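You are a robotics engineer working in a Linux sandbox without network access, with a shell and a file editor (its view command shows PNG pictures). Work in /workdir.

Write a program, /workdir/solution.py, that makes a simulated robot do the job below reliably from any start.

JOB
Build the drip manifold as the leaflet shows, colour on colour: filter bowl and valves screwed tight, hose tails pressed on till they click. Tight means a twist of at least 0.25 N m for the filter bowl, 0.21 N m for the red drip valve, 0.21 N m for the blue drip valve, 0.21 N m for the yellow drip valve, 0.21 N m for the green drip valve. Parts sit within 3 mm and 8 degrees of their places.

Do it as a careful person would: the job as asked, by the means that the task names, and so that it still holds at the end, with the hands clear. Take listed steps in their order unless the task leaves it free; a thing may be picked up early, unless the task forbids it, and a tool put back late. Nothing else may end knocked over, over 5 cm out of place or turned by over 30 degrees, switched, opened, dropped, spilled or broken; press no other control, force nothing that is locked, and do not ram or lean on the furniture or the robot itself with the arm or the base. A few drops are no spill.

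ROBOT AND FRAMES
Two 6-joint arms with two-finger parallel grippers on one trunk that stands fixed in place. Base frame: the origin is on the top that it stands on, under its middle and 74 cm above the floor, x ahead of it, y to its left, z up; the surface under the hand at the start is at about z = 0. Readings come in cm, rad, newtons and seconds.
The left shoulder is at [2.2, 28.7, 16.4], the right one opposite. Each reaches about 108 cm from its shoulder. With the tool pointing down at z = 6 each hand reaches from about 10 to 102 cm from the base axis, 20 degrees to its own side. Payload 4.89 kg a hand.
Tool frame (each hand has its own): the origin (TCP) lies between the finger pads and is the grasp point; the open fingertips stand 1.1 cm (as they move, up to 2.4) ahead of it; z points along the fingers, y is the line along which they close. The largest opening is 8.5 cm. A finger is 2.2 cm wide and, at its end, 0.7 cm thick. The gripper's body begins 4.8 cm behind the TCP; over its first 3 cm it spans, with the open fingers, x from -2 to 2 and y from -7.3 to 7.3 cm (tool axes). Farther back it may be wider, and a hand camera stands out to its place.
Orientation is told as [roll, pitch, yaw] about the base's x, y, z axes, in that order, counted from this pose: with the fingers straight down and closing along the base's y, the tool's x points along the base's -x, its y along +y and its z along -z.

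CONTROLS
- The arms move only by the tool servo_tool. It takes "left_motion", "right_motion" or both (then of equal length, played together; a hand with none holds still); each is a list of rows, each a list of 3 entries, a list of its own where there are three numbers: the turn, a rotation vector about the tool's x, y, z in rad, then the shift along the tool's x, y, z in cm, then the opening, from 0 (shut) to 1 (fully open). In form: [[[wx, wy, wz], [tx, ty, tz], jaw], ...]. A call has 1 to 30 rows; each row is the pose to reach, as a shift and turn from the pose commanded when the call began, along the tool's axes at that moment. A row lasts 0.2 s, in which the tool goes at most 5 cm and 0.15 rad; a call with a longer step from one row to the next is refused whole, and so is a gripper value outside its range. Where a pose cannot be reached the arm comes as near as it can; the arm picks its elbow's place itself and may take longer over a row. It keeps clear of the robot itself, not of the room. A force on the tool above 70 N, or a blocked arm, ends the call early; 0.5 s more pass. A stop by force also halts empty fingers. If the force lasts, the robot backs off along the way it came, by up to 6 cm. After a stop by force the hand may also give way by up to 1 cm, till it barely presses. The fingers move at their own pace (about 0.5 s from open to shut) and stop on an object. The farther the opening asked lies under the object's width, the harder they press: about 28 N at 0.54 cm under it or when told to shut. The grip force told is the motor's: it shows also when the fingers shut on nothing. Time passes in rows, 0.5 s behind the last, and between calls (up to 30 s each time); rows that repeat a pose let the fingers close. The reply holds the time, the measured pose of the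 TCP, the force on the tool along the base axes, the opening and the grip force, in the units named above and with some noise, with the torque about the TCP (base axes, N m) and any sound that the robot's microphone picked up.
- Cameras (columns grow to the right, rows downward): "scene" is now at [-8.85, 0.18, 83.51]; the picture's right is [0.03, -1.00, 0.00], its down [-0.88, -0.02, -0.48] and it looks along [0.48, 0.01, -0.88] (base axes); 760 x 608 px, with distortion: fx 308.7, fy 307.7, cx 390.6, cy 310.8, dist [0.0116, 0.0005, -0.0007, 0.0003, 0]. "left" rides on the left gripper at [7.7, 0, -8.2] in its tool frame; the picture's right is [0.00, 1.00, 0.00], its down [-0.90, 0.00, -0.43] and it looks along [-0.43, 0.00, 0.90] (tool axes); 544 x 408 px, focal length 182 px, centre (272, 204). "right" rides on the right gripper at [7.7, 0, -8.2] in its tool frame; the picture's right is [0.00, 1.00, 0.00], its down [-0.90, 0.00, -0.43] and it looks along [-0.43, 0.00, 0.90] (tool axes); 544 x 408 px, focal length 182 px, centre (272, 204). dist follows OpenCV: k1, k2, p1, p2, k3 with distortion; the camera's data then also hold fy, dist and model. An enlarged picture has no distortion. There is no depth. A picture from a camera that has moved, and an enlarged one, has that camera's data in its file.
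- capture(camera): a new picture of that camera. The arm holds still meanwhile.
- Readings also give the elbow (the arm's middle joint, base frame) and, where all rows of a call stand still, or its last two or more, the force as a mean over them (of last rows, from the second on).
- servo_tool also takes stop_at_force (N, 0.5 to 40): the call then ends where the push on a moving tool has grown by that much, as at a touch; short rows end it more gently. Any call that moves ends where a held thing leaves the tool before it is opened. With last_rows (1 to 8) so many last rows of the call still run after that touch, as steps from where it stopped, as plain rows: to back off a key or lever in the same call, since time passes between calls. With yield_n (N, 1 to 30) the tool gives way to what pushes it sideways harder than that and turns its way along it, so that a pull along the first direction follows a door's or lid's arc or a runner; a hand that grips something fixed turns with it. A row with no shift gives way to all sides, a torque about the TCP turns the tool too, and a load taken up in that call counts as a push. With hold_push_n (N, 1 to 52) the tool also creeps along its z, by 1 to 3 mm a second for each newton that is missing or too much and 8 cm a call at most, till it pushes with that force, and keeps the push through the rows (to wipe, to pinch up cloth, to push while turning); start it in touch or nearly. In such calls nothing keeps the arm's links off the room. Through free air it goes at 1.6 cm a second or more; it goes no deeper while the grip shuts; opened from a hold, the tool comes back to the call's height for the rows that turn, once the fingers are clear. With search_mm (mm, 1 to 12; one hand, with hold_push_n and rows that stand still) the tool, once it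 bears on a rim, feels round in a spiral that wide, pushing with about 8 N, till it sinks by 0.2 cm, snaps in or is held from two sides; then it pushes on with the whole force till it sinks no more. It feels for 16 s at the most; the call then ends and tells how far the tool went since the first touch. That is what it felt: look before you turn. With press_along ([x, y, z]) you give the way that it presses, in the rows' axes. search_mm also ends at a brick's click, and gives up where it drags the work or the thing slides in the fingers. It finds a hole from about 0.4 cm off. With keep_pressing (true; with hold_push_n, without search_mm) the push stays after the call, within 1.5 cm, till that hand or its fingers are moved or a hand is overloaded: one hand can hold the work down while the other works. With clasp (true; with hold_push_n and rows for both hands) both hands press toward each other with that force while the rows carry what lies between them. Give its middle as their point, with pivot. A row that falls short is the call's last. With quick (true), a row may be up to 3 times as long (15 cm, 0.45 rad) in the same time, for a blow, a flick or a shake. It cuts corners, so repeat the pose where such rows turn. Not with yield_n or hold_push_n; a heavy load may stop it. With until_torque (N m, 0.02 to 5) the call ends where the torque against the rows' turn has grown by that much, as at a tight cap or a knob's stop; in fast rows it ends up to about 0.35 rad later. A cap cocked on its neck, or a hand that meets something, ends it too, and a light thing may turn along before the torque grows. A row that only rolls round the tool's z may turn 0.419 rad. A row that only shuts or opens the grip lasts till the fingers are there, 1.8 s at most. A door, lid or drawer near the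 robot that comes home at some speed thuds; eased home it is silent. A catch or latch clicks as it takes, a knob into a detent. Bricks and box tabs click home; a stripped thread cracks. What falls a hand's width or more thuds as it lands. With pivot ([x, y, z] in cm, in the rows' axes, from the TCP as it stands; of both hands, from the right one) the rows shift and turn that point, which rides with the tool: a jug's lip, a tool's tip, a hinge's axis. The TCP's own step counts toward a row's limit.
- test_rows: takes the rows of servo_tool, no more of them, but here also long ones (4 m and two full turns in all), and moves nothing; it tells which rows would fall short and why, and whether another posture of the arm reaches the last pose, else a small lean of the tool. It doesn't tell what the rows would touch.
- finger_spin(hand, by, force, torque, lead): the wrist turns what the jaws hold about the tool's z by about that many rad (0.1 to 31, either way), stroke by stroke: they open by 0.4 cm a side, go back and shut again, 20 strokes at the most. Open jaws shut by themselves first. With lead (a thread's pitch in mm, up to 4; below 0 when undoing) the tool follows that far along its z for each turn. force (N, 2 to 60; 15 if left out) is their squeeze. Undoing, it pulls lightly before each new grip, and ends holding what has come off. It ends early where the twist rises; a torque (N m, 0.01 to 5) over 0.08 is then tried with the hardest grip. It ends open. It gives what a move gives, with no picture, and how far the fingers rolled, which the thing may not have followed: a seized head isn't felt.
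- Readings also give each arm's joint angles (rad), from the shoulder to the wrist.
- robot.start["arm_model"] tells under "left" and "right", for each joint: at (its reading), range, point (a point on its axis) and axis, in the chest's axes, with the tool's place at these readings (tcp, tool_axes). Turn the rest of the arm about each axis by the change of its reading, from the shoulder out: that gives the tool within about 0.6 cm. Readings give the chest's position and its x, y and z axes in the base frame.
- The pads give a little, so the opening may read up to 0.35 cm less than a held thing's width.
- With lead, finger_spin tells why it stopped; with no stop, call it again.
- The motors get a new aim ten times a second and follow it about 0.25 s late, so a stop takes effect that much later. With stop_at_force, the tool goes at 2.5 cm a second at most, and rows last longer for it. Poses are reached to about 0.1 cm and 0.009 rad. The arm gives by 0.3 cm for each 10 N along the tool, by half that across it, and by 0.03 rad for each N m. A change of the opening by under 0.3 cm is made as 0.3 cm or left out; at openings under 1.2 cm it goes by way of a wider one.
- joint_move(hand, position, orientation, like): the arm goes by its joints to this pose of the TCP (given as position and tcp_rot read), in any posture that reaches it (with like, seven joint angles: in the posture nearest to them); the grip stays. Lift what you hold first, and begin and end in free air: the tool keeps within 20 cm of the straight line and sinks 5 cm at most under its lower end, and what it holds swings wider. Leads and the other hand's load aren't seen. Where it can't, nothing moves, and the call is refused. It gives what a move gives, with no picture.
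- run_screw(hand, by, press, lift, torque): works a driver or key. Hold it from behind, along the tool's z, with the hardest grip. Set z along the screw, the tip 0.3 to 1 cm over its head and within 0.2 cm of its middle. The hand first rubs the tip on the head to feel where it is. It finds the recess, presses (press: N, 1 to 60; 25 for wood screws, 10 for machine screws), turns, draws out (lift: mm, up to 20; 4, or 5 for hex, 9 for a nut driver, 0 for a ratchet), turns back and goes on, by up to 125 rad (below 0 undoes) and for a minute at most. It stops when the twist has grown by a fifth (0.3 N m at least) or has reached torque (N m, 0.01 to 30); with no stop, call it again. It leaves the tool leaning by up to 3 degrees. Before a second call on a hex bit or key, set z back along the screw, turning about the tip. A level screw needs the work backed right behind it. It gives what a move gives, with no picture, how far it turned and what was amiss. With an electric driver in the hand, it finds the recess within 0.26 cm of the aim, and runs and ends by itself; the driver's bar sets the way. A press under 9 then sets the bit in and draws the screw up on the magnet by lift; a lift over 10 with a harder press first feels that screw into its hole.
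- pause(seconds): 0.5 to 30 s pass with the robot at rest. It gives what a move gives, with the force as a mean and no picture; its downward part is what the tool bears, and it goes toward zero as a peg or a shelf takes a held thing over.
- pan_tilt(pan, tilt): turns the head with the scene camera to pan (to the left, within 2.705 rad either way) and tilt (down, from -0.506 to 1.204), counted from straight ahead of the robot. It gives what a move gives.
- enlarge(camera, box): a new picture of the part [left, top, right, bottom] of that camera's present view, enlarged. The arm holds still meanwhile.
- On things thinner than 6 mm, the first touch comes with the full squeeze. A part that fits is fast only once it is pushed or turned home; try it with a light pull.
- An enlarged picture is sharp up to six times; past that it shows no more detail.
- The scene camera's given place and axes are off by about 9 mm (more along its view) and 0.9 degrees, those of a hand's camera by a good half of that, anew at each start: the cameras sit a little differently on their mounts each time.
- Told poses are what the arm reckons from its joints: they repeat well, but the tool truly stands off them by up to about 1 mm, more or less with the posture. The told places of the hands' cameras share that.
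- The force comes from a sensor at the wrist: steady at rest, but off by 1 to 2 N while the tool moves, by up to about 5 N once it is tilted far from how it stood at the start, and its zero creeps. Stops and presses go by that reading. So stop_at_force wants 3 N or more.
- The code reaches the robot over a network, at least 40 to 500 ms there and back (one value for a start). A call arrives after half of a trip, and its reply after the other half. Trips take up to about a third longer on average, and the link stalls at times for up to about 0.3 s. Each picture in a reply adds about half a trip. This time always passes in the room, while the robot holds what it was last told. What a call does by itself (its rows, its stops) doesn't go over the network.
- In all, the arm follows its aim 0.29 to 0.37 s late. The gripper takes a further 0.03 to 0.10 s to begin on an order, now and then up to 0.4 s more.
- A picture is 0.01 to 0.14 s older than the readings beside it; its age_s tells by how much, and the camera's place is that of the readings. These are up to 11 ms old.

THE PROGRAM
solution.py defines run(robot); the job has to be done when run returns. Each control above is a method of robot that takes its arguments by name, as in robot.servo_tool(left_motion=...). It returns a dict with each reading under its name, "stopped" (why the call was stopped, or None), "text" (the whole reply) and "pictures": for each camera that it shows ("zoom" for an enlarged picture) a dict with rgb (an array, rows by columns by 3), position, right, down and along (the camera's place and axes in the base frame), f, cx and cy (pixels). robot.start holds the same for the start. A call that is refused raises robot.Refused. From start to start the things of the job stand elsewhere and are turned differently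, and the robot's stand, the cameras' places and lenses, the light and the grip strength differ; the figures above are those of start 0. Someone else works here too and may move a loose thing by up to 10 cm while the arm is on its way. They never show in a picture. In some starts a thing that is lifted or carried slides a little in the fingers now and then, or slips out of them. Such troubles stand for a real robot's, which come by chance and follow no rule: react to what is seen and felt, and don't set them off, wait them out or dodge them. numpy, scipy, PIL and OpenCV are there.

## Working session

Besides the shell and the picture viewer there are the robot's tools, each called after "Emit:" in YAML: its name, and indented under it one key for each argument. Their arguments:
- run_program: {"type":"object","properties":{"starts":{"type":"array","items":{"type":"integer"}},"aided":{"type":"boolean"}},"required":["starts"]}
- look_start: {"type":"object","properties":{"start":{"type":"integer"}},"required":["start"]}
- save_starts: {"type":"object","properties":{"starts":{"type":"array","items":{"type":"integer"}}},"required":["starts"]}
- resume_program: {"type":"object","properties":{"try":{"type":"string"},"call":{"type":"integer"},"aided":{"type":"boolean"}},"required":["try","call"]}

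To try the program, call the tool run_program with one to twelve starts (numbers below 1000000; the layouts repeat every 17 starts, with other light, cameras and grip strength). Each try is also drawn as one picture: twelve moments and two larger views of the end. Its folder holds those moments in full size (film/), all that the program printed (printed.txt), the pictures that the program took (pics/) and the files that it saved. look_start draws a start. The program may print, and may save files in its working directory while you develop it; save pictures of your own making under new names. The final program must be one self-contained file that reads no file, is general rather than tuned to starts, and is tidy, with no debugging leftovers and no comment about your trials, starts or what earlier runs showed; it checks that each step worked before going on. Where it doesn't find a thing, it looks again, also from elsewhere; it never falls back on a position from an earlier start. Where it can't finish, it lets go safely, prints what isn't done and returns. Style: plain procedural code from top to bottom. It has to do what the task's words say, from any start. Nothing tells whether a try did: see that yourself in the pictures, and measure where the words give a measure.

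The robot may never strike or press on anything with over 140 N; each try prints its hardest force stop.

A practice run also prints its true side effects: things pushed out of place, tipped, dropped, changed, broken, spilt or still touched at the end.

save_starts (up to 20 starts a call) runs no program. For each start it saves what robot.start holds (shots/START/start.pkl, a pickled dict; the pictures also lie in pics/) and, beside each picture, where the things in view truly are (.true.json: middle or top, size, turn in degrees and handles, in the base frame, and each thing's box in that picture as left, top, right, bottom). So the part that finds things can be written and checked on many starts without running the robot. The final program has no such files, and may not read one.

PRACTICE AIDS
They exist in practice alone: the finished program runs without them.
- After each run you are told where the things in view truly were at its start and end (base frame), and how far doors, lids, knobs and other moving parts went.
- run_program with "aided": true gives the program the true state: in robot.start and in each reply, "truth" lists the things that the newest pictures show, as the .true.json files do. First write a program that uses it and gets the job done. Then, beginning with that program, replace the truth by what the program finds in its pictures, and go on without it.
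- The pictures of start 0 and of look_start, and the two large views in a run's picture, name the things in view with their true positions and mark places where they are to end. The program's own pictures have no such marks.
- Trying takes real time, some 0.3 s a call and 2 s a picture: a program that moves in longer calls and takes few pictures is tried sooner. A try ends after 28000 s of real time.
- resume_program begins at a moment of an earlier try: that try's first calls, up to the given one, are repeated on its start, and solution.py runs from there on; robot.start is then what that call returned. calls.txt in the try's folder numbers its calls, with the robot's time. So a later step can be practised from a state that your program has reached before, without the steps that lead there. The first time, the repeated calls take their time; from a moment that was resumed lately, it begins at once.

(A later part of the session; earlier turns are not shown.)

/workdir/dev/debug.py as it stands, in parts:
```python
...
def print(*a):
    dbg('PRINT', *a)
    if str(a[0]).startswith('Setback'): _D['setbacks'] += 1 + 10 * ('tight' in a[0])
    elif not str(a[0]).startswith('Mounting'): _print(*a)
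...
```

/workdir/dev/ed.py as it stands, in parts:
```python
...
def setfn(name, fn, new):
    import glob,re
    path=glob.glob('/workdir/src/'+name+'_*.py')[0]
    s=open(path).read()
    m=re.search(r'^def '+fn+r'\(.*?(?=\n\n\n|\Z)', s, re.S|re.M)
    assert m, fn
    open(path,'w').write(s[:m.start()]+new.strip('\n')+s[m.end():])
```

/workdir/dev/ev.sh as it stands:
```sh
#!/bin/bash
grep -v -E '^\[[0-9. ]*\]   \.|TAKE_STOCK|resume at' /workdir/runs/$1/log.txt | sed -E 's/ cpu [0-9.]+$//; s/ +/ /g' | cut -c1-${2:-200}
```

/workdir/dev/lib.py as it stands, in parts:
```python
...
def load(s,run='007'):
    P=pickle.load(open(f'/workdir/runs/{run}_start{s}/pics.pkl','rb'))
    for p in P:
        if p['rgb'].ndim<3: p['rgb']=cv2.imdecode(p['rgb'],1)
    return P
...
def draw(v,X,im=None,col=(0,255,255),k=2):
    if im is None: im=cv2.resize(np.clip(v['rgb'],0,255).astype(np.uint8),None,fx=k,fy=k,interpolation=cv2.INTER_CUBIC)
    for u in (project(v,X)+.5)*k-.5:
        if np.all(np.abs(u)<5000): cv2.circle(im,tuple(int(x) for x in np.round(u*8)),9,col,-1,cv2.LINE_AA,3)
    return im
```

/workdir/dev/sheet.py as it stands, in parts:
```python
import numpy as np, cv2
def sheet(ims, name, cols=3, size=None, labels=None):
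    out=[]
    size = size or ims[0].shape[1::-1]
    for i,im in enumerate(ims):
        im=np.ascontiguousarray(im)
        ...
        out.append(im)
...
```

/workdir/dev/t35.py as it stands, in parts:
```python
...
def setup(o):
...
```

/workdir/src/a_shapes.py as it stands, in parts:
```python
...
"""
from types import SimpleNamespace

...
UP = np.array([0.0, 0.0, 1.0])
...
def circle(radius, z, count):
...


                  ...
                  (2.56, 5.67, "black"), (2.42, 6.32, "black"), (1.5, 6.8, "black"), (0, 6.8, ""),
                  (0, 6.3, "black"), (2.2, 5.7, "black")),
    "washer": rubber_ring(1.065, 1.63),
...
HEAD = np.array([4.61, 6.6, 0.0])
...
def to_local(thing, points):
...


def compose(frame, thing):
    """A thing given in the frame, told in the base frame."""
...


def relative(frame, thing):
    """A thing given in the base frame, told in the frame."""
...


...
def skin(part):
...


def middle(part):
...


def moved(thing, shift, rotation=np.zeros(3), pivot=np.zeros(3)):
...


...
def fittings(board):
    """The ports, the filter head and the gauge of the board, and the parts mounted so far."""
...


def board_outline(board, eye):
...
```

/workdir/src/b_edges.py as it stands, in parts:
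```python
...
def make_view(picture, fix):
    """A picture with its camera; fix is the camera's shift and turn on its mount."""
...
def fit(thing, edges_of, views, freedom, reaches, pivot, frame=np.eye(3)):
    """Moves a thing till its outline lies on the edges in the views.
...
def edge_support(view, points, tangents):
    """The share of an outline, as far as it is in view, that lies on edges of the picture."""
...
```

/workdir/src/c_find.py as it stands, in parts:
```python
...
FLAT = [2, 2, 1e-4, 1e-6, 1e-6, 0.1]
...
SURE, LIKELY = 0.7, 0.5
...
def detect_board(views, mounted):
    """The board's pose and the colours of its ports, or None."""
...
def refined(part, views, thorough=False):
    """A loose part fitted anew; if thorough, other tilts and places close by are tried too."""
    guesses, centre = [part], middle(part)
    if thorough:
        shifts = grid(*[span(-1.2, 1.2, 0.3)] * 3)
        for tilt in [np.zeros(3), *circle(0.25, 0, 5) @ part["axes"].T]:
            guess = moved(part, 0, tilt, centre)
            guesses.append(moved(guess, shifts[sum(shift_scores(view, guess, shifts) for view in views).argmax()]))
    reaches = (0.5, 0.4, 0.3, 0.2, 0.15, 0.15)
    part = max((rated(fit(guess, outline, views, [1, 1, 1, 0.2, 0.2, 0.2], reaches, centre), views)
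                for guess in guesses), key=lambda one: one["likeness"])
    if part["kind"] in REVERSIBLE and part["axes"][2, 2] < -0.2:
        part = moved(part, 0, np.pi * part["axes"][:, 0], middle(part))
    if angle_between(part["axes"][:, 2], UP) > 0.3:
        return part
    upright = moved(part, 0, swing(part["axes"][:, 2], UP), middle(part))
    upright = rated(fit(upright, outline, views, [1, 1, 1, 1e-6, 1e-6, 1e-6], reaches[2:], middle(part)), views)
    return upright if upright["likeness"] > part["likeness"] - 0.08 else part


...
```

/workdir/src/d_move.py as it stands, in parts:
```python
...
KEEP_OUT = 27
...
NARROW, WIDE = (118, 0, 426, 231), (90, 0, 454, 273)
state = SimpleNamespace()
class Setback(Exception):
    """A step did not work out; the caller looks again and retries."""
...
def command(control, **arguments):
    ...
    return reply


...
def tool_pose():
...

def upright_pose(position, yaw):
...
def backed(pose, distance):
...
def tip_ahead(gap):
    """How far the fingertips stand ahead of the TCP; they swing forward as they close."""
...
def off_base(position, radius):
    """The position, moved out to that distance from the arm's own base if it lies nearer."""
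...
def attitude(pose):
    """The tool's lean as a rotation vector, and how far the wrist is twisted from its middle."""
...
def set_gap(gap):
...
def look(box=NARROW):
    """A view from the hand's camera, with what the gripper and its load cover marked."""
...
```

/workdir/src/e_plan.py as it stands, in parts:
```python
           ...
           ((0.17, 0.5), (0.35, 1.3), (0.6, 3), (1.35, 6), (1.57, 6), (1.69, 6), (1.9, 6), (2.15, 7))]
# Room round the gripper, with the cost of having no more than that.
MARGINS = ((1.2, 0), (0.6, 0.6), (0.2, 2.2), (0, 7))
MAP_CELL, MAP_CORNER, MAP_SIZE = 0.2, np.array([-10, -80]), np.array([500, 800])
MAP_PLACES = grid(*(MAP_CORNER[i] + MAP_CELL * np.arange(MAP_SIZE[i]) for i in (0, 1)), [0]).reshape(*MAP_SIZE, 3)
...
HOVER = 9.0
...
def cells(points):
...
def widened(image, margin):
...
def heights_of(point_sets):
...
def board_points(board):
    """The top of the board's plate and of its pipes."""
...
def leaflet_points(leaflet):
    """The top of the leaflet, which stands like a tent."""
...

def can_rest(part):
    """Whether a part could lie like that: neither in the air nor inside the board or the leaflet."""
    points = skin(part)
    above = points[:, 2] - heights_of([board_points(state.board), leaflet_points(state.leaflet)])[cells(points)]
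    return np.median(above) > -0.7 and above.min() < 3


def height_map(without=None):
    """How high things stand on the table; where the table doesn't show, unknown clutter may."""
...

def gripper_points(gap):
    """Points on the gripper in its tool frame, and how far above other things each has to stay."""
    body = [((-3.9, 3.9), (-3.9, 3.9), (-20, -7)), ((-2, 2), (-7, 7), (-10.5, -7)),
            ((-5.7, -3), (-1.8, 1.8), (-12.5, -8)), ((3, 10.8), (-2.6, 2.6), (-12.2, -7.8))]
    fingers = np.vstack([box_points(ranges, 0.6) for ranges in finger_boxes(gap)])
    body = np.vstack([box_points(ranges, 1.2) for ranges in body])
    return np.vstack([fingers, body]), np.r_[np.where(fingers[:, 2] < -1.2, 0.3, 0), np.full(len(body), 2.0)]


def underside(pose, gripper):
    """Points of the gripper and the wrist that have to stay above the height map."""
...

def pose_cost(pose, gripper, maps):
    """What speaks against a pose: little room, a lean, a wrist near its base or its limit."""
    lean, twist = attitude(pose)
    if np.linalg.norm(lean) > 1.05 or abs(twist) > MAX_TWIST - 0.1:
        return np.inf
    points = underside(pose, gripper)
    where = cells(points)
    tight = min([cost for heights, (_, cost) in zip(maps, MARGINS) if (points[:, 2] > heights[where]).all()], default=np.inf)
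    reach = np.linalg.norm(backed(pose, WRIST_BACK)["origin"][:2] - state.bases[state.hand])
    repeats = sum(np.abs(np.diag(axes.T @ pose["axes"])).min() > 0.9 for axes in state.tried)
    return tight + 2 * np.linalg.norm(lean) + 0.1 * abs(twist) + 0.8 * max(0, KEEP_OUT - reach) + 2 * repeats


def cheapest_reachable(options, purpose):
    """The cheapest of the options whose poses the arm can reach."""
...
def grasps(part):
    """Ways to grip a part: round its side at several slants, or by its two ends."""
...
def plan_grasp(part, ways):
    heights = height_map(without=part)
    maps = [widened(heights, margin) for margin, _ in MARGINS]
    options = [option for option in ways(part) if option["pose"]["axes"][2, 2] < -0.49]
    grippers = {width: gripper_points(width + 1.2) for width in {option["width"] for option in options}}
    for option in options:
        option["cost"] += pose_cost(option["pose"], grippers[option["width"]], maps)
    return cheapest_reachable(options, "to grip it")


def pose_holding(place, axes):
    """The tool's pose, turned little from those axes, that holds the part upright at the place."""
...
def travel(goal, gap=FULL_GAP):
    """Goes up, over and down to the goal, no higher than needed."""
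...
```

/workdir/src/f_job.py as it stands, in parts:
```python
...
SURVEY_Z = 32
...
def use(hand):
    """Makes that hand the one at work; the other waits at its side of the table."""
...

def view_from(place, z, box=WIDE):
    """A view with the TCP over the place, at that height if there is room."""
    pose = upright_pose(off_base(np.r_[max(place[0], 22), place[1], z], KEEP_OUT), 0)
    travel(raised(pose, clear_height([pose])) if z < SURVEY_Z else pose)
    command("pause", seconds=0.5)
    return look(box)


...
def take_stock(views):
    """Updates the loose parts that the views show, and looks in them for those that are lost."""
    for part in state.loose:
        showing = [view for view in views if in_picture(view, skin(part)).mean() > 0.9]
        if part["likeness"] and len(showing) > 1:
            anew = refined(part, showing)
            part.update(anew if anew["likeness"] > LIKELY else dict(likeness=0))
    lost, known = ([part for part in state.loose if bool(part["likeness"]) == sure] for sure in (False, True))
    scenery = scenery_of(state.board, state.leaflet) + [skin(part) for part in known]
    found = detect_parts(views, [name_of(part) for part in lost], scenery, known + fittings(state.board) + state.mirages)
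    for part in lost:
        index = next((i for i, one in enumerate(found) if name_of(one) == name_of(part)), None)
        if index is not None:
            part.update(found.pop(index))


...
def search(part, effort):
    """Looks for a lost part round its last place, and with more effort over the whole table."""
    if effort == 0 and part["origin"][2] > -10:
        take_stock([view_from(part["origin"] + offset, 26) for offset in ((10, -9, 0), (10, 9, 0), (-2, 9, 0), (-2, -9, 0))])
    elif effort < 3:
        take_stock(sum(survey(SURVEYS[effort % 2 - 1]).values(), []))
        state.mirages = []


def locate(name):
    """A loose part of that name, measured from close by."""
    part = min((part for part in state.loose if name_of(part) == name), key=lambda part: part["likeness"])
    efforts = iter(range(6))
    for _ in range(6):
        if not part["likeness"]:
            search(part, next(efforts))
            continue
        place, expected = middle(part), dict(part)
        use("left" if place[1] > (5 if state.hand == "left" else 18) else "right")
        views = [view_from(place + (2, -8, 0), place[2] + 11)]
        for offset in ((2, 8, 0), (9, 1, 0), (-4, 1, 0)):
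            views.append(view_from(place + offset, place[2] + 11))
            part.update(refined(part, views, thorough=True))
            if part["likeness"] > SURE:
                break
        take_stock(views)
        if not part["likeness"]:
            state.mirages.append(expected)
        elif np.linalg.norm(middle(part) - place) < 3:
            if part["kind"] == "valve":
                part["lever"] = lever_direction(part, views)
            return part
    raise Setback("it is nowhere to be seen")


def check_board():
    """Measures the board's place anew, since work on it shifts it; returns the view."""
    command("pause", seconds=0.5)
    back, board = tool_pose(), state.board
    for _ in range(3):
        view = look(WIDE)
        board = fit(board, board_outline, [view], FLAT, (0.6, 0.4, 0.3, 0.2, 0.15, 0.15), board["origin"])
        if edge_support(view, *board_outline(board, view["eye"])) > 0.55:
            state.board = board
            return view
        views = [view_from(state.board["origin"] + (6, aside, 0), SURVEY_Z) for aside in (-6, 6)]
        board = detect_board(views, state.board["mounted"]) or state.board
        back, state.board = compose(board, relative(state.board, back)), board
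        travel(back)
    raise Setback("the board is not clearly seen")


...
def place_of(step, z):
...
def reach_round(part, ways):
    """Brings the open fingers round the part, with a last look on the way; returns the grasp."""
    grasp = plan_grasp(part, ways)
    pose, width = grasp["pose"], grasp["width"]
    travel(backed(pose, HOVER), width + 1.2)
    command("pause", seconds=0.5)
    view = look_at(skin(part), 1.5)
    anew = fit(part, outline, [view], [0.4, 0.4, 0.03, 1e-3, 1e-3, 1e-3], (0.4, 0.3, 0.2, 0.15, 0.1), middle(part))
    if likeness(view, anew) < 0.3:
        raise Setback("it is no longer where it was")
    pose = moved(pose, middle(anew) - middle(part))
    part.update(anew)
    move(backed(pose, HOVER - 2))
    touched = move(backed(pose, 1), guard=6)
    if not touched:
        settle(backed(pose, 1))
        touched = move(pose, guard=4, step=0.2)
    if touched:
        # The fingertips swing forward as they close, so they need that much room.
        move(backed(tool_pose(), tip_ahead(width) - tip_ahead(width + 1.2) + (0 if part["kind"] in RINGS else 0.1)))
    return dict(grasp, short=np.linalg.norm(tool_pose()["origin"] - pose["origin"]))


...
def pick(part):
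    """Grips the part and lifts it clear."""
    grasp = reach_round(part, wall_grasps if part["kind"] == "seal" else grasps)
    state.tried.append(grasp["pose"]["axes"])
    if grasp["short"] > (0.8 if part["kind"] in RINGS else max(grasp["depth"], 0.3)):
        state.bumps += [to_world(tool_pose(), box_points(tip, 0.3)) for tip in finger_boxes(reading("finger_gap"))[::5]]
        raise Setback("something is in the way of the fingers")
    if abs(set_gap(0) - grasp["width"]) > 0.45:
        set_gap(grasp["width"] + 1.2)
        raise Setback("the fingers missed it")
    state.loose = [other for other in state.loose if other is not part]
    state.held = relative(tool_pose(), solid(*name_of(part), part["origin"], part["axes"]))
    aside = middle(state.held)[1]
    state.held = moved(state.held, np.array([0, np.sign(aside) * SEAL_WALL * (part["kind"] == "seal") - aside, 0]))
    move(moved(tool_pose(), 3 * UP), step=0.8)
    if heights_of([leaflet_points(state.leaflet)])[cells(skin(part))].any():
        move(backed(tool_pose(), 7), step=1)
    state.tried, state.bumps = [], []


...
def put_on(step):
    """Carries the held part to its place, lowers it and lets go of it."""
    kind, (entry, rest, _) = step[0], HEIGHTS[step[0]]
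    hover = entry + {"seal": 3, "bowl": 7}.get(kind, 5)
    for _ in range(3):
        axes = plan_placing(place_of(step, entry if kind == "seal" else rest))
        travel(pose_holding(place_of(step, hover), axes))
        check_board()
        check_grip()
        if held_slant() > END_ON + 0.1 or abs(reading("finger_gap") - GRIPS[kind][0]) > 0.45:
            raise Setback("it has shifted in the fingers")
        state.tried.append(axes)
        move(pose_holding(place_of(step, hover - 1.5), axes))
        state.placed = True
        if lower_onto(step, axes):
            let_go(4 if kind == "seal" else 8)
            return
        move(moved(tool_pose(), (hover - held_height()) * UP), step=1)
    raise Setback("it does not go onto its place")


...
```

```bash
cd /workdir; for s in 71 73 78 87; do echo "== $s"; grep -v -E "\.pic|TAKE_STOCK|view_from|\.test|settle" runs/029_start$s/log.txt | grep -B6 -E "in the way of|fingers missed" | grep -E "LOCATE|PLAN_GRASP|PRINT|stopped|set_gap<pick" | sed -E 's/ cpu [0-9.]+$//; s/ +/ /g; s/\(left hand\).*//; s/\(right hand\).*//' | cut -c1-170; done
```

```text
== 71
[440 638.1] . move<reach_round<pick l [36.51, 40.95, 3.18] [0.0, -0.143, -0.485] F [0.4, -0.1, 0.7] Tz 0.02 g 4.52 0.1 j6 -1.012 stopped in row 4 
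[441 639.1] PRINT Setback: something is in the way of the fingers
[612 860.9] . move<reach_round<pick l [35.81, 29.81, 3.46] [0.005, -0.005, -1.573] F [0.4, -0.3, 0.8] Tz 0.02 g 4.52 0.1 j6 -1.62 stopped in row 4 
[614 863.4] . set_gap<pick<fetch l [35.86, 29.83, 3.68] [0.0, -0.005, -1.567] F [0.5, 0.2, 0.8] Tz 0.02 g 0.0 34.0 j6 -1.613
[615 864.5] . set_gap<pick<fetch l [35.89, 29.84, 3.57] [0.0, -0.005, -1.567] F [0.4, 0.0, -0.7] Tz 0.02 g 4.48 0.1 j6 -1.613
[615 864.5] PRINT Setback: the fingers missed it
[632 888.8] . move<reach_round<pick l [35.97, 29.84, 3.48] [0.002, 0.0, -1.044] F [0.3, 0.2, 0.4] Tz 0.01 g 4.48 0.1 j6 -1.086 stopped in row 4 
[634 891.1] . set_gap<pick<fetch l [35.96, 29.82, 3.67] [-0.002, 0.0, -1.046] F [-1.3, 0.5, 1.7] Tz 0.0 g 0.0 34.0 j6 -1.086
[635 892.2] . set_gap<pick<fetch l [35.96, 29.82, 3.57] [-0.002, 0.0, -1.044] F [-0.1, -0.5, -0.4] Tz 0.01 g 4.48 0.1 j6 -1.086
[635 892.2] PRINT Setback: the fingers missed it
[686 964.9] . move<reach_round<pick l [36.28, 29.95, 3.47] [0.0, 0.003, -1.047] F [-0.2, -0.5, 1.2] Tz 0.03 g 4.52 0.0 j6 -1.091 stopped in row 4 
[688 967.7] . set_gap<pick<fetch l [36.3, 29.96, 3.69] [0.0, 0.004, -1.047] F [0.0, 0.3, 0.8] Tz 0.01 g 0.0 35.9 j6 -1.091
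[689 969.0] . set_gap<pick<fetch l [36.3, 29.96, 3.62] [0.0, 0.004, -1.047] F [0.1, -0.3, 0.0] Tz 0.01 g 4.48 0.1 j6 -1.091
[689 969.0] PRINT Setback: the fingers missed it
[709 996.5] . move<reach_round<pick l [36.32, 30.05, 3.45] [0.0, 0.0, -1.573] F [-0.1, -0.7, 1.2] Tz 0.02 g 4.52 0.1 j6 -1.621 stopped in row 5 
[710 997.5] PRINT Setback: something is in the way of the fingers
[721 1010.5] PLAN_GRASP slant -0.17 w 3.3 cost 7.9 at [36.02 30.17 2.84] lean [-0.08 -0.15 0. ] twist -0.64
[726 1019.3] . move<reach_round<pick l [35.84, 30.34, 4.34] [0.002, -0.173, -0.526] F [-0.3, -1.7, 0.5] Tz 0.01 g 4.52 0.0 j6 -0.667 stopped in row 2 
[727 1020.2] PRINT Setback: something is in the way of the fingers
== 73
[425 824.3] PLAN_GRASP slant 0 w 3.3 cost 0.0 at [36.93 33.8 3.72] lean [0. 0. 0.] twist 0.11
[430 835.4] . move<reach_round<pick l [36.89, 33.79, 5.7] [-0.004, 0.002, 0.269] F [0.1, 0.3, 1.1] Tz -0.01 g 4.54 0.1 j6 0.093 stopped in row 2 
[431 836.7] PRINT Setback: something is in the way of the fingers
[507 968.7] PLAN_GRASP slant 0 w 3.3 cost 0.0 at [36.9 33.82 3.74] lean [0. 0. 0.] twist 0.11
[512 979.5] . move<reach_round<pick l [36.88, 33.81, 5.74] [0.005, 0.002, 0.262] F [0.0, 0.4, 0.7] Tz -0.01 g 4.54 0.0 j6 0.094 stopped in row 2 
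[513 980.8] PRINT Setback: something is in the way of the fingers
[557 1057.7] PLAN_GRASP slant 0 w 3.3 cost 0.0 at [36.91 33.81 3.75] lean [0. 0. 0.] twist 0.11
[562 1069.0] . move<reach_round<pick l [36.91, 33.86, 5.67] [-0.001, 0.0, 0.259] F [0.3, 1.5, 2.0] Tz -0.01 g 4.54 0.1 j6 0.082 stopped in row 2 
[563 1070.3] PRINT Setback: something is in the way of the fingers
[573 1084.2] PLAN_GRASP slant 0 w 3.3 cost 0.1 at [36.88 33.82 3.78] lean [0. 0. 0.] twist -1.46
[578 1096.7] . move<reach_round<pick l [36.87, 33.86, 5.62] [0.0, 0.0, -1.311] F [0.5, 0.7, 1.1] Tz -0.01 g 4.54 0.1 j6 -1.485 stopped in row 2 
[579 1098.0] PRINT Setback: something is in the way of the fingers
== 78
[447 784.7] . move<reach_round<pick l [29.38, 27.52, 3.11] [-0.002, -0.038, -1.59] F [0.1, -0.1, 1.0] Tz 0.0 g 4.51 0.1 j6 -1.583 stopped in row 5 
[448 785.9] PRINT Setback: something is in the way of the fingers
[748 1302.6] . set_gap<pick<fetch r [49.16, 2.01, 3.69] [-0.527, -0.077, 1.452] F [-0.2, 0.6, 1.3] Tz -0.03 g 2.64 34.2 j6 -0.798
[749 1304.4] . set_gap<pick<fetch r [49.16, 2.0, 3.68] [-0.527, -0.077, 1.452] F [0.0, 0.4, 0.8] Tz -0.03 g 2.83 0.0 j6 -0.799
[749 1304.4] PRINT Setback: the fingers missed it
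== 87
[891 1605.8] PLAN_GRASP slant 0 w 3.3 cost 0.1 at [35.76 20.74 2.86] lean [ 0. -0. 0.] twist -0.78
[896 1617.6] . move<reach_round<pick l [35.87, 20.82, 4.07] [0.002, -0.002, -1.049] F [0.4, 0.2, 0.9] Tz 0.01 g 4.51 0.0 j6 -0.806 stopped in row 2 
[897 1618.9] PRINT Setback: something is in the way of the fingers
[976 1746.4] PLAN_GRASP slant 0 w 3.3 cost 0.1 at [35.77 20.76 2.8 ] lean [0. 0. 0.] twist -0.78
[981 1758.5] . move<reach_round<pick l [35.84, 20.85, 4.18] [-0.002, -0.005, -1.047] F [-0.8, 0.5, 0.2] Tz 0.0 g 4.51 0.1 j6 -0.808 stopped in row 2 
[982 1759.8] PRINT Setback: something is in the way of the fingers
```

```bash
cd /workdir; dev/ev.sh 029_start81 170 | sed -n '/Mounting the black bowl/,/Mounting the orange washer/p' | head -50; echo; dev/ev.sh 029_start82 170 | sed -n '/Mounting the black bowl/,/Mounting the orange washer/p' | head -40
```

```text
[185 281.7] PRINT Mounting the black bowl.
[191 290.0] LOCATE black bowl mid [50.93 38.53 4.02] tilt 14.9 like 0.95 ERR [ 0.03 -0.07 0.02] ttilt 15
[192 290.0] PLAN_GRASP slant 0 w 5.15 cost 0.5 at [51.46 38.51 6. ] lean [0.01 0.26 0. ] twist 0.06
[204 309.2] PICK inhand [-0.02 -0. 5.53] [ 0. 0. -1.]
[206 313.7] DROPPED at [36.96 8.55 20.17] row 14
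[207 315.1] PRINT Setback: it slipped out of the fingers
[228 347.5] LOCATE black bowl mid [49.03 14.26 3.51] tilt 6.9 like 0.73 ERR [-0.07 -0.14 0.11] ttilt 180
[229 347.5] PLAN_GRASP slant 0 w 5.15 cost 0.3 at [48.84 14.41 5.55] lean [-0.08 -0.09 0. ] twist -0.13
[242 369.2] PICK inhand [0.04 0.01 5.48] [ 0. -0. -1.]
[246 375.3] CHECK_BOARD [32.27 1.99 -0. ] yaw -0.02 TRUE [32.3, 2.0, 4.0] -90.0 support 0.89
[247 375.3] CHECK_GRIP black bowl mid [36.88 8.61 17.92] tilt 1.3 like 0.72 ERR [-0.02 0.11 0.02] ttilt 173 inhand [-0.06 0.09 5.54] [ 0.02 -0.02 -1. ] best 0.74
[254 383.8] CHECK_BOARD [32.26 1.98 -0. ] yaw 0.01 TRUE [32.3, 2.0, 4.0] -90.0 support 0.93
[255 383.8] CHECK_GRIP black bowl mid [36.93 8.61 18.05] tilt 2.1 like 0.71 ERR [0.03 0.11 0.05] ttilt 175 inhand [-0.25 0.1 5.55] [ 0.06 -0.02 -1. ] best 0.76
[262 393.1] CHECK_BOARD [32.27 2. -0. ] yaw 0.05 TRUE [32.3, 2.0, 4.0] -90.0 support 0.91
[263 393.1] CHECK_GRIP black bowl mid [36.93 8.58 18.06] tilt 0.5 like 0.68 ERR [-0.07 0.08 -0.04] ttilt 174 inhand [-0.31 0.08 5.54] [ 0.07 -0.01 -1. ] best 0.71
[266 398.2] PRINT Setback: it does not go onto its place
[268 400.0] CHECK_GRIP black bowl mid [36.78 8.65 18.05] tilt 1.9 like 0.66 ERR [-0.12 0.15 -0.05] ttilt 176 inhand [-0.53 0.05 5.53] [ 0.1 -0. -0.99] best 0.72
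[269 400.0] PLAN_SET_DOWN at [59.03 35.97 5.56] lean [-0. 0.1 0. ] part tilt 0.00
[280 421.5] LOCATE black bowl mid [58.38 35.85 3.85] tilt 6.4 like 0.80 ERR [-0.12 -0.15 0.45] ttilt 180
[281 421.5] PLAN_GRASP slant 0 w 5.15 cost 0.9 at [58.21 35.7 5.88] lean [ 0.08 -0.08 0. ] twist -0.66
[287 432.0] PRINT Setback: something is in the way of the fingers
[296 444.7] LOCATE black bowl mid [58.48 35.73 3.83] tilt 7.4 like 0.79
[297 444.7] PLAN_GRASP slant 0.17 w 5.15 cost 2.7 at [58.53 35.68 5.87] lean [-0.01 0.05 0. ] twist 0.74
[306 461.7] PICK inhand [-0.67 0. 5.41] [ 0.17 -0. -0.99]
[310 466.8] CHECK_BOARD [32.29 1.96 -0. ] yaw -0.04 TRUE [32.3, 2.0, 4.0] -90.0 support 0.91
[311 466.8] CHECK_GRIP black bowl mid [37.01 8.57 17.94] tilt 3.8 like 0.75 ERR [ 0.01 -0.13 0.34] ttilt 173 inhand [-0.92 -0.05 5.48] [ 0.23 0.01 -0.97] best 0.75
[318 475.4] CHECK_BOARD [32.28 1.93 -0. ] yaw -0.05 TRUE [32.3, 2.0, 4.0] -90.0 support 0.94
[319 475.4] CHECK_GRIP black bowl mid [36.96 8.56 18.01] tilt 0.4 like 0.81 ERR [-0.04 -0.14 0.31] ttilt 171 inhand [-0.94 -0.07 5.47] [ 0.24 0.01 -0.97] best 0.81
[326 484.8] CHECK_BOARD [32.26 1.94 -0. ] yaw 0.03 TRUE [32.3, 2.0, 4.0] -90.0 support 0.92
[327 484.8] CHECK_GRIP black bowl mid [36.78 8.57 18.02] tilt 0.4 like 0.65 ERR [-0.02 -0.13 0.32] ttilt 171 inhand [-1.06 -0.02 5.49] [ 0.25 0.01 -0.97] best 0.68
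[330 489.8] PRINT Setback: it does not go onto its place
[332 491.5] CHECK_GRIP black bowl mid [36.82 8.62 18.07] tilt 0.8 like 0.67 ERR [ 0.02 -0.08 0.27] ttilt 172 inhand [-1.16 -0.03 5.45] [ 0.26 0.01 -0.96] best 0.70
[333 491.5] PLAN_SET_DOWN at [59.32 35.98 5.56] lean [0.01 0.27 0. ] part tilt 0.00
[345 514.0] LOCATE black bowl mid [58.99 35.84 3.58] tilt 4.1 like 0.78 ERR [ 0.39 -0.16 0.18] ttilt 180
[346 514.0] PLAN_GRASP slant 0 w 5.15 cost 0.1 at [59.08 35.96 5.63] lean [-0.06 0.04 0. ] twist 0.01
[355 530.2] PICK inhand [ 0.02 -0.02 5.51] [-0. 0.01 -1. ]
[359 535.7] CHECK_BOARD [32.27 1.98 -0. ] yaw -0.02 TRUE [32.3, 2.0, 4.0] -90.0 support 0.90
[360 535.7] CHECK_GRIP black bowl mid [36.82 8.72 18.23] tilt 1.2 like 0.64 ERR [0.02 0.52 0.23] ttilt 177 inhand [-0.04 0.06 5.42] [-0.02 -0.01 -1. ] best 0.68
[367 544.3] CHECK_BOARD [32.27 1.98 -0. ] yaw -0.03 TRUE [32.3, 2.0, 4.0] -90.0 support 0.89
[368 544.3] CHECK_GRIP black bowl mid [36.91 8.51 18.07] tilt 1.0 like 0.69 ERR [0.21 0.41 0.27] ttilt 177 inhand [0.04 0.09 5.39] [-0.03 -0.01 -1. ] best 0.79
[375 553.6] CHECK_BOARD [32.26 1.97 -0. ] yaw 0.05 TRUE [32.3, 2.0, 4.0] -90.0 support 0.88
[376 553.6] CHECK_GRIP black bowl mid [37.32 7.83 18.61] tilt 11.6 like 0.73 ERR [ 0.12 -0.37 0.81] ttilt 177 inhand [0.24 0.1 4.74] [ 0.17 -0.01 -0.99] best 0.73
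[379 558.4] PRINT Setback: it does not go onto its place
[381 560.1] CHECK_GRIP black bowl mid [36.86 8.6 18.05] tilt 0.3 like 0.70 ERR [ 0.06 -0.2 0.95] ttilt 172 inhand [0.17 0.12 4.74] [ 0.18 -0.01 -0.98] best 0.71
[382 560.1] PLAN_SET_DOWN at [60.01 35.94 4.63] lean [-0.01 0.18 0. ] part tilt 0.00
[389 577.4] PRINT Mounting the orange washer.

[212 303.3] PRINT Mounting the black bowl.
[218 310.8] LOCATE black bowl mid [33.33 51.65 4.33] tilt 0.0 like 0.96 ERR [0.03 0.05 0.03] ttilt 0
[219 310.8] PLAN_GRASP slant 0 w 5.15 cost 0.0 at [33.33 51.65 6.38] lean [0. 0. 0.] twist -0.01
[228 326.4] PICK inhand [-0.02 0.01 5.45] [ 0. -0. -1.]
[230 329.8] DROPPED at [37.03 18.54 19.91] row 9
[231 331.2] PRINT Setback: it slipped out of the fingers
[252 357.9] LOCATE black bowl mid [35.88 27.98 4.34] tilt 11.8 like 0.82 ERR [-0.02 -0.02 0.04] ttilt 11
[253 357.9] PLAN_GRASP slant -0.17 w 5.15 cost 0.7 at [35.88 27.81 6.37] lean [0.04 0. 0. ] twist -1.49
[264 376.7] PICK inhand [0.68 0.02 5.44] [-0.17 -0. -0.99]
[269 385.2] CHECK_BOARD [32.31 12.02 0. ] yaw 0.21 TRUE [32.3, 12.0, 4.0] -90.0 support 0.87
[270 385.2] CHECK_GRIP black bowl mid [37.03 18.57 17.98] tilt 1.1 like 0.80 ERR [ 0.03 -0.03 0.08] ttilt 1 inhand [0.61 0.04 5.43] [-0.15 -0.01 -0.99] best 0.80
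[278 396.8] CHECK_BOARD [32.29 12.03 0. ] yaw 0.30 TRUE [32.3, 12.0, 4.0] -90.0 support 0.61
[279 396.8] SEEN_ON_PLACE black bowl mid [36.87 18.62 10.73] tilt 0.5 like 0.84 ERR [-0.03 0.02 0.13] ttilt 0
[307 460.5] TIGHTEN 0.54 zero -0.01
[334 503.4] PRINT Setback: the board is not clearly seen
[362 546.2] PRINT Setback: the board is not clearly seen
[383 576.4] CHECK_BOARD [32.34 12.16 0. ] yaw 0.52 TRUE [32.3, 12.1, 4.0] -90.0 support 0.56
[384 576.4] SEEN_ON_PLACE black bowl mid [36.88 18.86 10.16] tilt 0.6 like 0.92 ERR [0.08 0.06 0.16] ttilt 0
[391 589.3] TIGHTEN 0.97 zero 0.02
[395 594.2] CHECK_BOARD [32.27 12.19 0. ] yaw 0.62 TRUE [32.3, 12.2, 4.0] -90.0 support 0.64
[396 594.2] SEEN_ON_PLACE black bowl mid [36.79 18.79 10.14] tilt 0.5 like 0.89 ERR [-0.01 -0.01 0.14] ttilt 0
[396 594.2] PRINT Mounting the orange washer.
```

```bash
cd /workdir; grep -E "\.pic" runs/029_start82/log.txt | awk -F'[][ ]+' '$2>=276 && $2<=335' | cut -c1-90; grep -E "\.pic" runs/029_start81/log.txt | awk -F'[][ ]+' '$2>=220 && $2<=282' | cut -c1-90; cat runs/02[39]_*/log.txt | grep -o "support [0-9.]*" | awk '{printf "%.1f\n",$2}' | sort | uniq -c;  grep -o "support [0-9.]*" runs/029_start82/log.txt | tr '\n' ' ' | sed 's/support //g'
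```

```text
[278 396.8]   .pic 60 check_board<seen_on_place<height_on_place
[279 396.8]   .pic 61 look_at<seen_on_place<height_on_place
[311 465.0]   .pic 62 check_board<seen_on_place<height_on_place
[314 470.5]   .pic 63 view_from<check_board<seen_on_place
[317 473.8]   .pic 64 view_from<check_board<seen_on_place
[319 478.1]   .pic 65 check_board<seen_on_place<height_on_place
[322 483.4]   .pic 66 view_from<check_board<seen_on_place
[325 486.5]   .pic 67 view_from<check_board<seen_on_place
[327 490.8]   .pic 68 check_board<seen_on_place<height_on_place
[330 496.0]   .pic 69 view_from<check_board<seen_on_place
[333 499.2]   .pic 70 view_from<check_board<seen_on_place
[222 335.6]   .pic 47 view_from<search<locate
[225 343.9]   .pic 48 view_from<locate<fetch
[228 347.5]   .pic 49 view_from<locate<fetch
[232 352.0]   .pic 50 look_at<reach_round<pick
[246 375.3]   .pic 51 check_board<put_on
[247 375.3]   .pic 52 look_at<check_grip<put_on
[254 383.8]   .pic 53 check_board<put_on
[255 383.8]   .pic 54 look_at<check_grip<put_on
[262 393.1]   .pic 55 check_board<put_on
[263 393.1]   .pic 56 look_at<check_grip<put_on
[268 400.0]   .pic 57 look_at<check_grip<set_down
[277 417.1]   .pic 58 view_from<locate<fetch
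[280 421.5]   .pic 59 view_from<locate<fetch
     25 0.6
     19 0.7
    262 0.8
    483 0.9
     28 1.0
0.92 0.93 0.92 0.85 0.87 0.86 0.84 0.87 0.61 0.56 0.64 0.92 0.92 0.96 0.85 0.86 0.94 0.86 0.86 0.92 0.88 0.85 0.86 0.81 0.83 0.91 0.84 0.83 0.90 0.81 0.82 0.90 0.81 0.82 0.90 0.85 0.84 
```

```bash
cd /workdir/dev; cat > t36.py <<'EOF'
from lib import *
P=load(82,'029'); Q=load(81,'029'); ims=[]
for i in (60,62):
    p=P[i]; v=make_view(p,p['fix']); ims.append(draw(v,board_outline(p['board'],v['eye'])[0]))
ims+=[Q[i]['rgb'] for i in (48,49,50,52)]
sheet(ims,'a',3,(540,405),list('abcdef'))
EOF
python3 t36.py
```

```text
(no output)
```

View /workdir/pics/a.png

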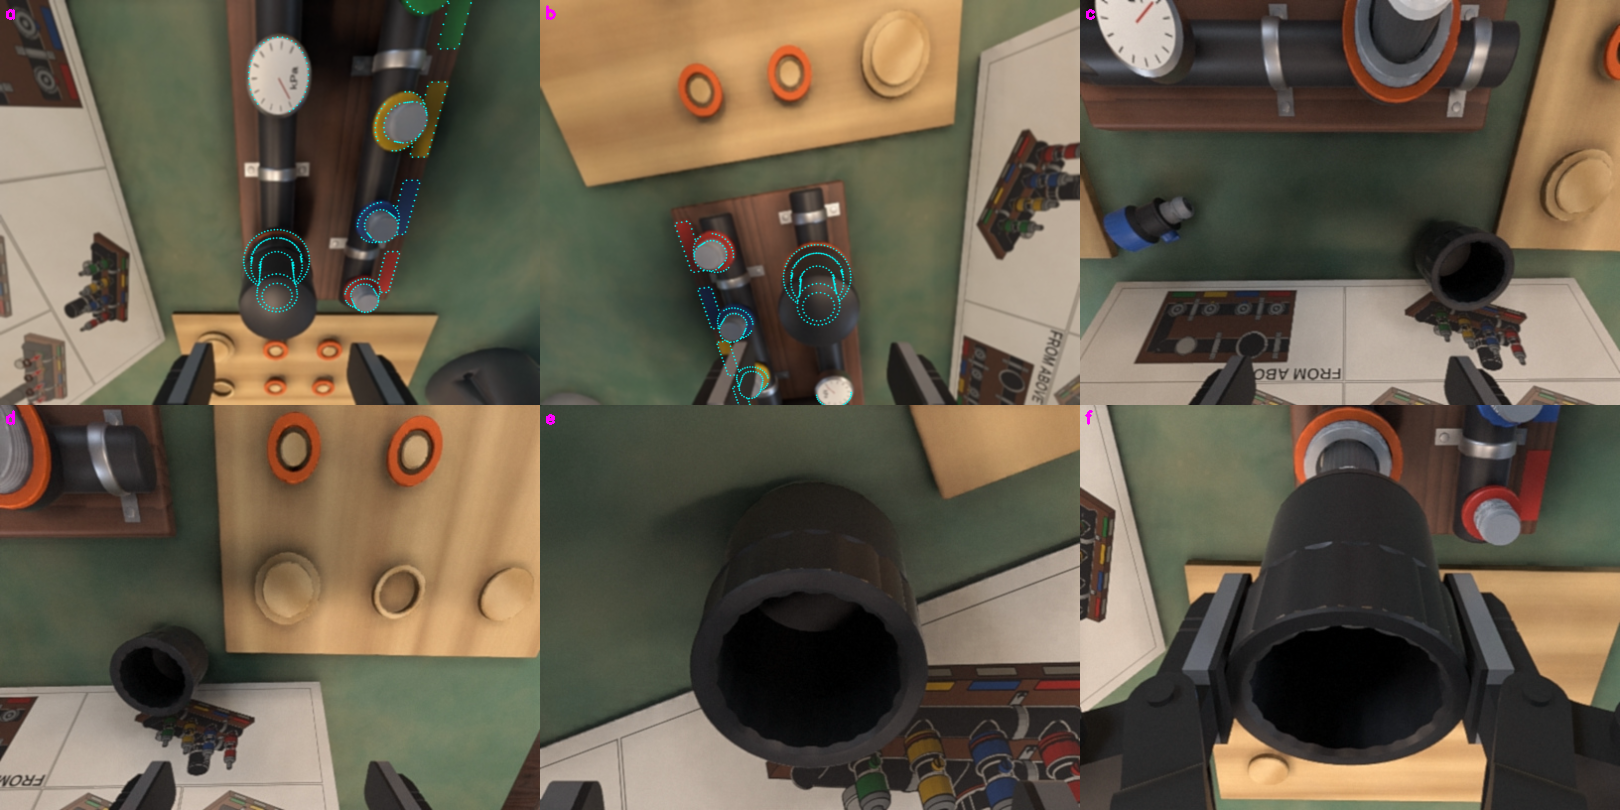

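```bash
cd /workdir; cp -r src /tmp/src_v29; cat > /tmp/e.py <<'EOF'
import sys; sys.path.insert(0,'dev'); from ed import *
sub('a','from types import SimpleNamespace','from functools import lru_cache\nfrom types import SimpleNamespace')
sub('c','''        for tilt in [np.zeros(3), *circle(0.25, 0, 5) @ part["axes"].T]:''','''        for tilt in np.vstack([(0, 0, 0), (np.pi, 0, 0), circle(0.25, 0, 5)]) @ part["axes"].T:''')
setfn('e','can_rest','''
def can_rest(part):
    """Whether a part could lie like that: neither inside the board or the leaflet nor in the air."""
    points, bodies = skin(part), [board_points(state.board), leaflet_points(state.leaflet)]
    supports = bodies + [skin(one) for one in fittings(state.board)]
    over_bodies, over_supports = (points[:, 2] - heights_of(sets)[cells(points)] for sets in (bodies, supports))
    return np.percentile(over_bodies, 65) > -0.5 and over_supports.min() < 3
''')
sub('e','def gripper_points(gap):','@lru_cache\ndef gripper_points(gap):')
sub('e','''def pose_cost(pose, gripper, maps):''','''def room_maps(heights):
    """The height map with less and less room round things, and the cost of having no more than that."""
    return [(widened(heights, margin), cost) for margin, cost in ((1.2, 0), (0.6, 0.6), (0.2, 2.2), (0, 7))]


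def pose_cost(pose, gripper, maps):''')
sub('e','''# Room round the gripper, with the cost of having no more than that.
MARGINS = ((1.2, 0), (0.6, 0.6), (0.2, 2.2), (0, 7))
''','')
sub('e','for heights, (_, cost) in zip(maps, MARGINS) if','for heights, cost in maps if')
sub('e','[widened(heights, margin) for margin, _ in MARGINS]','room_maps(heights)',0)
setfn('e','plan_grasp','''
def tight_grasps(part):
    """For a tight spot: grips with the fingers opened less, or set a little to one side."""
    for grasp in grasps(part):
        for aside in (-0.6, 0, 0.6):
            pose = moved(grasp["pose"], aside * grasp["pose"]["axes"][:, 0])
            yield dict(grasp, pose=pose, play=0.6, cost=grasp["cost"] + 3 * abs(aside))


def plan_grasp(part, ways):
    """The best of the ways to grip the part.

    The height map errs on the safe side, so at a pinch the fingers may feel their way a little below it.
    """
    heights = height_map(without=part)
    maps = room_maps(heights) + [(heights - 0.6, 16), (heights - 1.3, 22)]
    options = [option for option in ways(part) if option["pose"]["axes"][2, 2] < -0.49]
    for option in options:
        option["gap"] = option["width"] + option.get("play", 1.2)
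        option["cost"] += pose_cost(option["pose"], gripper_points(option["gap"]), maps)
    if ways is grasps and min(option["cost"] for option in options) > 16:
        return plan_grasp(part, tight_grasps)
    return cheapest_reachable(options, "to grip it")
''')
sub('f','''    pose, width = grasp["pose"], grasp["width"]
    travel(backed(pose, HOVER), width + 1.2)''','''    pose, width, gap = grasp["pose"], grasp["width"], grasp["gap"]
    travel(backed(pose, HOVER), gap)''')
sub('f','tip_ahead(width) - tip_ahead(width + 1.2) +','tip_ahead(width) - tip_ahead(gap) +')
sub('f','set_gap(grasp["width"] + 1.2)','set_gap(grasp["gap"])')
sub('f','''def view_from(place, z, box=WIDE):
    """A view with the TCP over the place, at that height if there is room."""
    pose = upright_pose(off_base(np.r_[max(place[0], 22), place[1], z], KEEP_OUT), 0)''','''def use_hand_for(place):
    use("left" if place[1] > (5 if state.hand == "left" else 18) else "right")


def view_from(place, z, box=WIDE):
    """A view with the TCP over the place, at that height if there is room."""
    pose = upright_pose(off_base(np.r_[np.clip(place[0], 22, 64), place[1], z], KEEP_OUT), 0)''')
sub('f','''        use("left" if place[1] > (5 if state.hand == "left" else 18) else "right")
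        views''','''        use_hand_for(place)
        views''')
sub('f','''part["origin"][2] > -10:
''','''part["origin"][2] > -10:
        use_hand_for(part["origin"])
''')
setfn('f','check_board','''
def check_board(unfinished=()):
    """Measures the board's place anew, since work on it shifts it; unfinished parts hide some of it."""
    def edges_of(board, eye):
        return board_outline(dict(board, mounted=[*board["mounted"], *unfinished]), eye)

    command("pause", seconds=0.5)
    back, board = tool_pose(), state.board
    for _ in range(3):
        view = look(WIDE)
        board = fit(board, edges_of, [view], FLAT, (0.6, 0.4, 0.3, 0.2, 0.15, 0.15), board["origin"])
        if edge_support(view, *edges_of(board, view["eye"])) > 0.55:
            state.board = board
            return
        views = [view_from(state.board["origin"] + (6, aside, 0), SURVEY_Z) for aside in (-6, 6)]
        board = detect_board(views, state.board["mounted"]) or state.board
        back, state.board = compose(board, relative(state.board, back)), board
        travel(back)
    raise Setback("the board is not clearly seen")
''')
sub('f','''    check_board()
    place, radius''','''    check_board([(*step[:2], HEAD + height * UP)] if step[0] == "bowl" else [])
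    place, radius''')
EOF
python3 /tmp/e.py; cat > dev/t37.py <<'EOF'
from t35 import *
import lib
lib.reachable=lambda poses: all(np.linalg.norm(backed(p,24.2)['origin'][:2]-state.bases[state.hand])>25.4 for p in poses)
for o in O:
    part=setup(o); t=time.time()
    try:
        g=plan_grasp(part,wall_grasps if part['kind']=='seal' else lib.grasps); txt=f"slant {g['slant']} w {g['width']} gap {g['gap']:.1f} cost {g['cost']:.1f} lean {attitude(g['pose'])[0]}"
    except Setback as e: txt=e
    print(o['s'],part['kind'],can_rest(part),txt,round(time.time()-t,1))
Q=load(81,'029')
for a,b in ((48,49),(58,59)):
    part=[p for p in Q[a]['loose'] if p['kind']=='bowl'][0]; V=[make_view(Q[i],Q[i]['fix']) for i in (a,b)]
    r=refined(part,V,True); print(middle(r),r['axes'][:,2],r['likeness'])
EOF
cd dev; python3 t37.py
```

```text
71 washer True slant 0.97 w 3.3 gap 4.5 cost 2.5 lean [0.002 0.003 0.   ] 0.2
71 washer True slant 0 w 3.3 gap 4.5 cost 0.1 lean [ 0. -0.  0.] 0.2
73 screen True slant None w 5.6 gap 6.2 cost 12.6 lean [-0.231  0.123  0.   ] 0.5
73 seal True slant 0 w 0.8 gap 2.0 cost -17.7 lean [0. 0. 0.] 0.0
73 washer True slant -0.17 w 3.3 gap 3.9 cost 22.9 lean [-0.   -0.17  0.  ] 0.6
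73 washer True slant 0 w 3.3 gap 4.5 cost 0.0 lean [0. 0. 0.] 0.2
78 washer True slant -0.17 w 3.3 gap 4.5 cost 22.9 lean [ 0.134 -0.073  0.   ] 0.2
79 seal True there is no room to grip it 0.0
79 washer True there is no room to grip it 0.6
79 valve False there is no room to grip it 0.6
80 screen True slant None w 5.6 gap 6.2 cost 17.6 lean [-0.115  0.313  0.   ] 0.5
80 valve True slant None w 5.8 gap 6.4 cost 17.1 lean [0.002 0.1   0.   ] 1.1
82 washer True there is no room to grip it 0.4
82 washer True there is no room to grip it 0.5
82 washer True there is no room to grip it 0.5
85 tail True slant None w 1.14 gap 1.7 cost 20.5 lean [0.485 0.84  0.   ] 1.3
86 valve True there is no room to grip it 1.1
87 screen True slant None w 5.6 gap 6.2 cost 12.0 lean [-0.004  0.     0.   ] 0.5
[49.097 14.349  3.288] [ 0.011  0.013 -1.   ] 0.7174885380704322
[58.424 35.939  3.378] [-0.001 -0.005 -1.   ] 0.8327945264037702
```

```bash
cd /workdir; cat > /tmp/e.py <<'EOF'
import sys; sys.path.insert(0,'dev'); from ed import *
sub('a','(0, 6.3, "black"), (2.2, 5.7, "black")),','(0, 6.3, ""), (2.2, 5.7, "")),')
sub('f','''        travel(pose_holding(place_of(step, hover), axes))
        check_board()''','''        travel(pose_holding(place_of(step, hover), axes))
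        state.placed = True
        check_board()''')
sub('f','''axes))
        state.placed = True
        if lower_onto''','''axes))
        if lower_onto''')
sub('f','''anew if anew["likeness"] > LIKELY else''','''anew if anew["likeness"] > LIKELY and can_rest(anew) else''')
EOF
python3 /tmp/e.py; cat > dev/t38.py <<'EOF'
from t35 import *
import lib
for o in [O[i] for i in (6,8,12,16)]:
    part=setup(o); print('==',o['s'],o['loc'][20:90],to_local(state.board,middle(part)),state.hand)
    h=height_map(without=part); out=[]
    for g in tight_grasps(part):
        if g['pose']['axes'][2,2]>-0.49: continue
        lean,tw=attitude(g['pose'])
        if abs(tw)>2.8: continue
        gr=gripper_points(g['width']+.6); pts=underside(g['pose'],gr); d=h[cells(pts)]-pts[:,2]; bad=d>=0; j=d.argmax()
        out.append((int(bad.sum()),round(d.max(),2),g['width'],g['slant'],lean.round(2),gr[0][j].round(1) if j<len(gr[0]) else 'wrist',to_local(state.board,pts[j]).round(1)))
    for x in sorted(out,key=lambda o:o[0])[:4]+sorted(out,key=lambda o:o[1])[:4]: print('   ',*x)
Q=load(81,'029')
for a,b in ((48,49),(58,59)):
    part=[p for p in Q[a]['loose'] if p['kind']=='bowl'][0]; V=[make_view(Q[i],Q[i]['fix']) for i in (a,b)]
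    r=refined(part,V,True); print(middle(r),r['axes'][:,2],r['likeness'])
EOF
cd dev; python3 t38.py
```

```text
== 78 range washer mid [29.38 27.46  0.74] tilt 18.4 like 0.93 ERR [ 0.08 -0 [-2.736 15.236  0.766] left
    0 -0.83 3.3 -0.35 [-0.04  0.01  0.  ] [-5.7  0.6 -8. ] [-3.2 10.5  8.7]
    0 -0.77 3.3 -0.35 [-0.05 -0.08  0.  ] [ 1.1 -2.7  2.2] [-5.4 16.2  0. ]
    0 -0.74 3.3 -0.35 [-0.05 -0.08  0.  ] [ 1.1 -2.7  2.2] [-5.4 16.8 -0. ]
    0 -0.65 3.3 0.35 [-0.04  0.01  0.  ] [ 6.3 -0.5 -7.8] [-3.4  9.9  8.5]
    0 -0.83 3.3 -0.35 [-0.04  0.01  0.  ] [-5.7  0.6 -8. ] [-3.2 10.5  8.7]
    0 -0.77 3.3 -0.35 [-0.05 -0.08  0.  ] [ 1.1 -2.7  2.2] [-5.4 16.2  0. ]
    0 -0.74 3.3 -0.35 [-0.05 -0.08  0.  ] [ 1.1 -2.7  2.2] [-5.4 16.8 -0. ]
    0 -0.69 3.3 0.35 [-0.05 -0.08  0.  ] [ 5.2 -0.5 -7.8] [-2.8 10.5  8.6]
== 79 range washer mid [32.17  4.4   2.28] tilt 0.0 like 0.86 ERR [-0.03 -0. [0.085 2.203 2.289] right
    77 4.28 3.3 0 [ 0. -0.  0.] [-3.9  3.9 -7. ] [3.5 7.1 9. ]
    82 2.79 3.3 -0.17 [ 0.04 -0.16  0.  ] [ 2.   2.  -1.5] [-2.2  3.6  4.9]
    89 6.44 3.3 -0.17 [-0.   -0.17  0.  ] [-2.   4.7 -1.5] [2.2 6.9 5.6]
    89 4.28 3.3 0 [ 0. -0.  0.] [ 3.9 -3.9 -7. ] [3.5 7.1 9. ]
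    82 2.79 3.3 -0.17 [ 0.04 -0.16  0.  ] [ 2.   2.  -1.5] [-2.2  3.6  4.9]
    95 2.79 3.3 0.17 [ 0.04 -0.16  0.  ] [-2.  -2.  -1.5] [-2.2  3.6  4.9]
    125 3.18 3.3 -0.17 [-0.   -0.17  0.  ] [-3.9  3.9 -7. ] [2.5 6.1 9.6]
    141 3.18 3.3 -0.35 [-0.   -0.35  0.  ] [ 2.  -5.2 -1.5] [-2.4 -3.   4.5]
== 82 range washer mid [33.82  5.56  3.75] tilt 89.3 like 0.77 ERR [0.02 0.0 [ 1.474 -6.649  3.747] left
    168 3.48 3.3 -1.35 [ 0.28 -0.18  0.  ] [-1.1  2.3  2.2] [ 3.9 -6.4  3.7]
    168 3.48 3.3 1.35 [ 0.28 -0.18  0.  ] [ 1.1 -2.3  2.2] [ 3.9 -6.4  3.7]
    170 3.54 3.3 -1.17 [ 0.45 -0.12  0.  ] [-1.1  2.3  2.2] [ 3.9 -6.3  3.7]
    172 4.25 3.3 -1.35 [0.2  0.06 0.  ] [-0.6  2.7  2.2] [ 4.4 -6.9  3. ]
    264 3.22 3.3 -2.15 [-0.45 -0.62  0.  ] [ 1.1 -3.4  0.9] [-1.7 -6.8  2.4]
    240 3.22 3.3 2.15 [-0.45 -0.62  0.  ] [-1.1  3.4  0.9] [-1.7 -6.8  2.4]
    218 3.45 3.3 -1.9 [-0.19 -0.58  0.  ] [-2.  -4.7 -1.5] [-3.9 -9.7  4.4]
    216 3.45 3.3 1.9 [-0.19 -0.58  0.  ] [ 2.   4.7 -1.5] [-3.9 -9.7  4.4]
== 86 blue valve mid [33.38 10.83  3.52] tilt 95.6 like 0.77 ERR [-0.12  0.0 [ 1.172 -1.514  3.507] right
    29 2.86 5.8 None [ 0.1  -0.02  0.  ] [ 2.8 -1.7 -7. ] [-2.6 -3.4  9.4]
    29 2.86 5.8 None [ 0.1  -0.02  0.  ] [-2.8  1.7 -7. ] [-2.6 -3.4  9.4]
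    31 5.55 5.8 None [ 0.1  -0.02  0.  ] [-2.   6.5 -1.9] [4.1 4.2 6.9]
    34 5.55 5.8 None [ 0.1  -0.02  0.  ] [ 2.  -6.5 -1.9] [4.1 4.2 6.9]
    144 2.52 3.2 -1.69 [-0.02  0.    0.  ] [1.1 1.9 2.3] [3.4 0.6 3.1]
    131 2.52 3.2 1.69 [-0.02  0.    0.  ] [-1.1 -2.7  2.3] [4.2 0.5 3.1]
    157 2.53 3.2 -1.69 [-0.02  0.    0.  ] [1.1 1.9 2.3] [3.5 1.2 3.1]
    143 2.53 3.2 1.69 [-0.02  0.    0.  ] [-1.1 -2.7  2.3] [4.3 1.  3.1]
[49.09  14.338  3.241] [ 0.009  0.012 -1.   ] 0.7359690997036824
[58.427 35.926  3.335] [ 0.004 -0.    -1.   ] 0.8314432164552243
```

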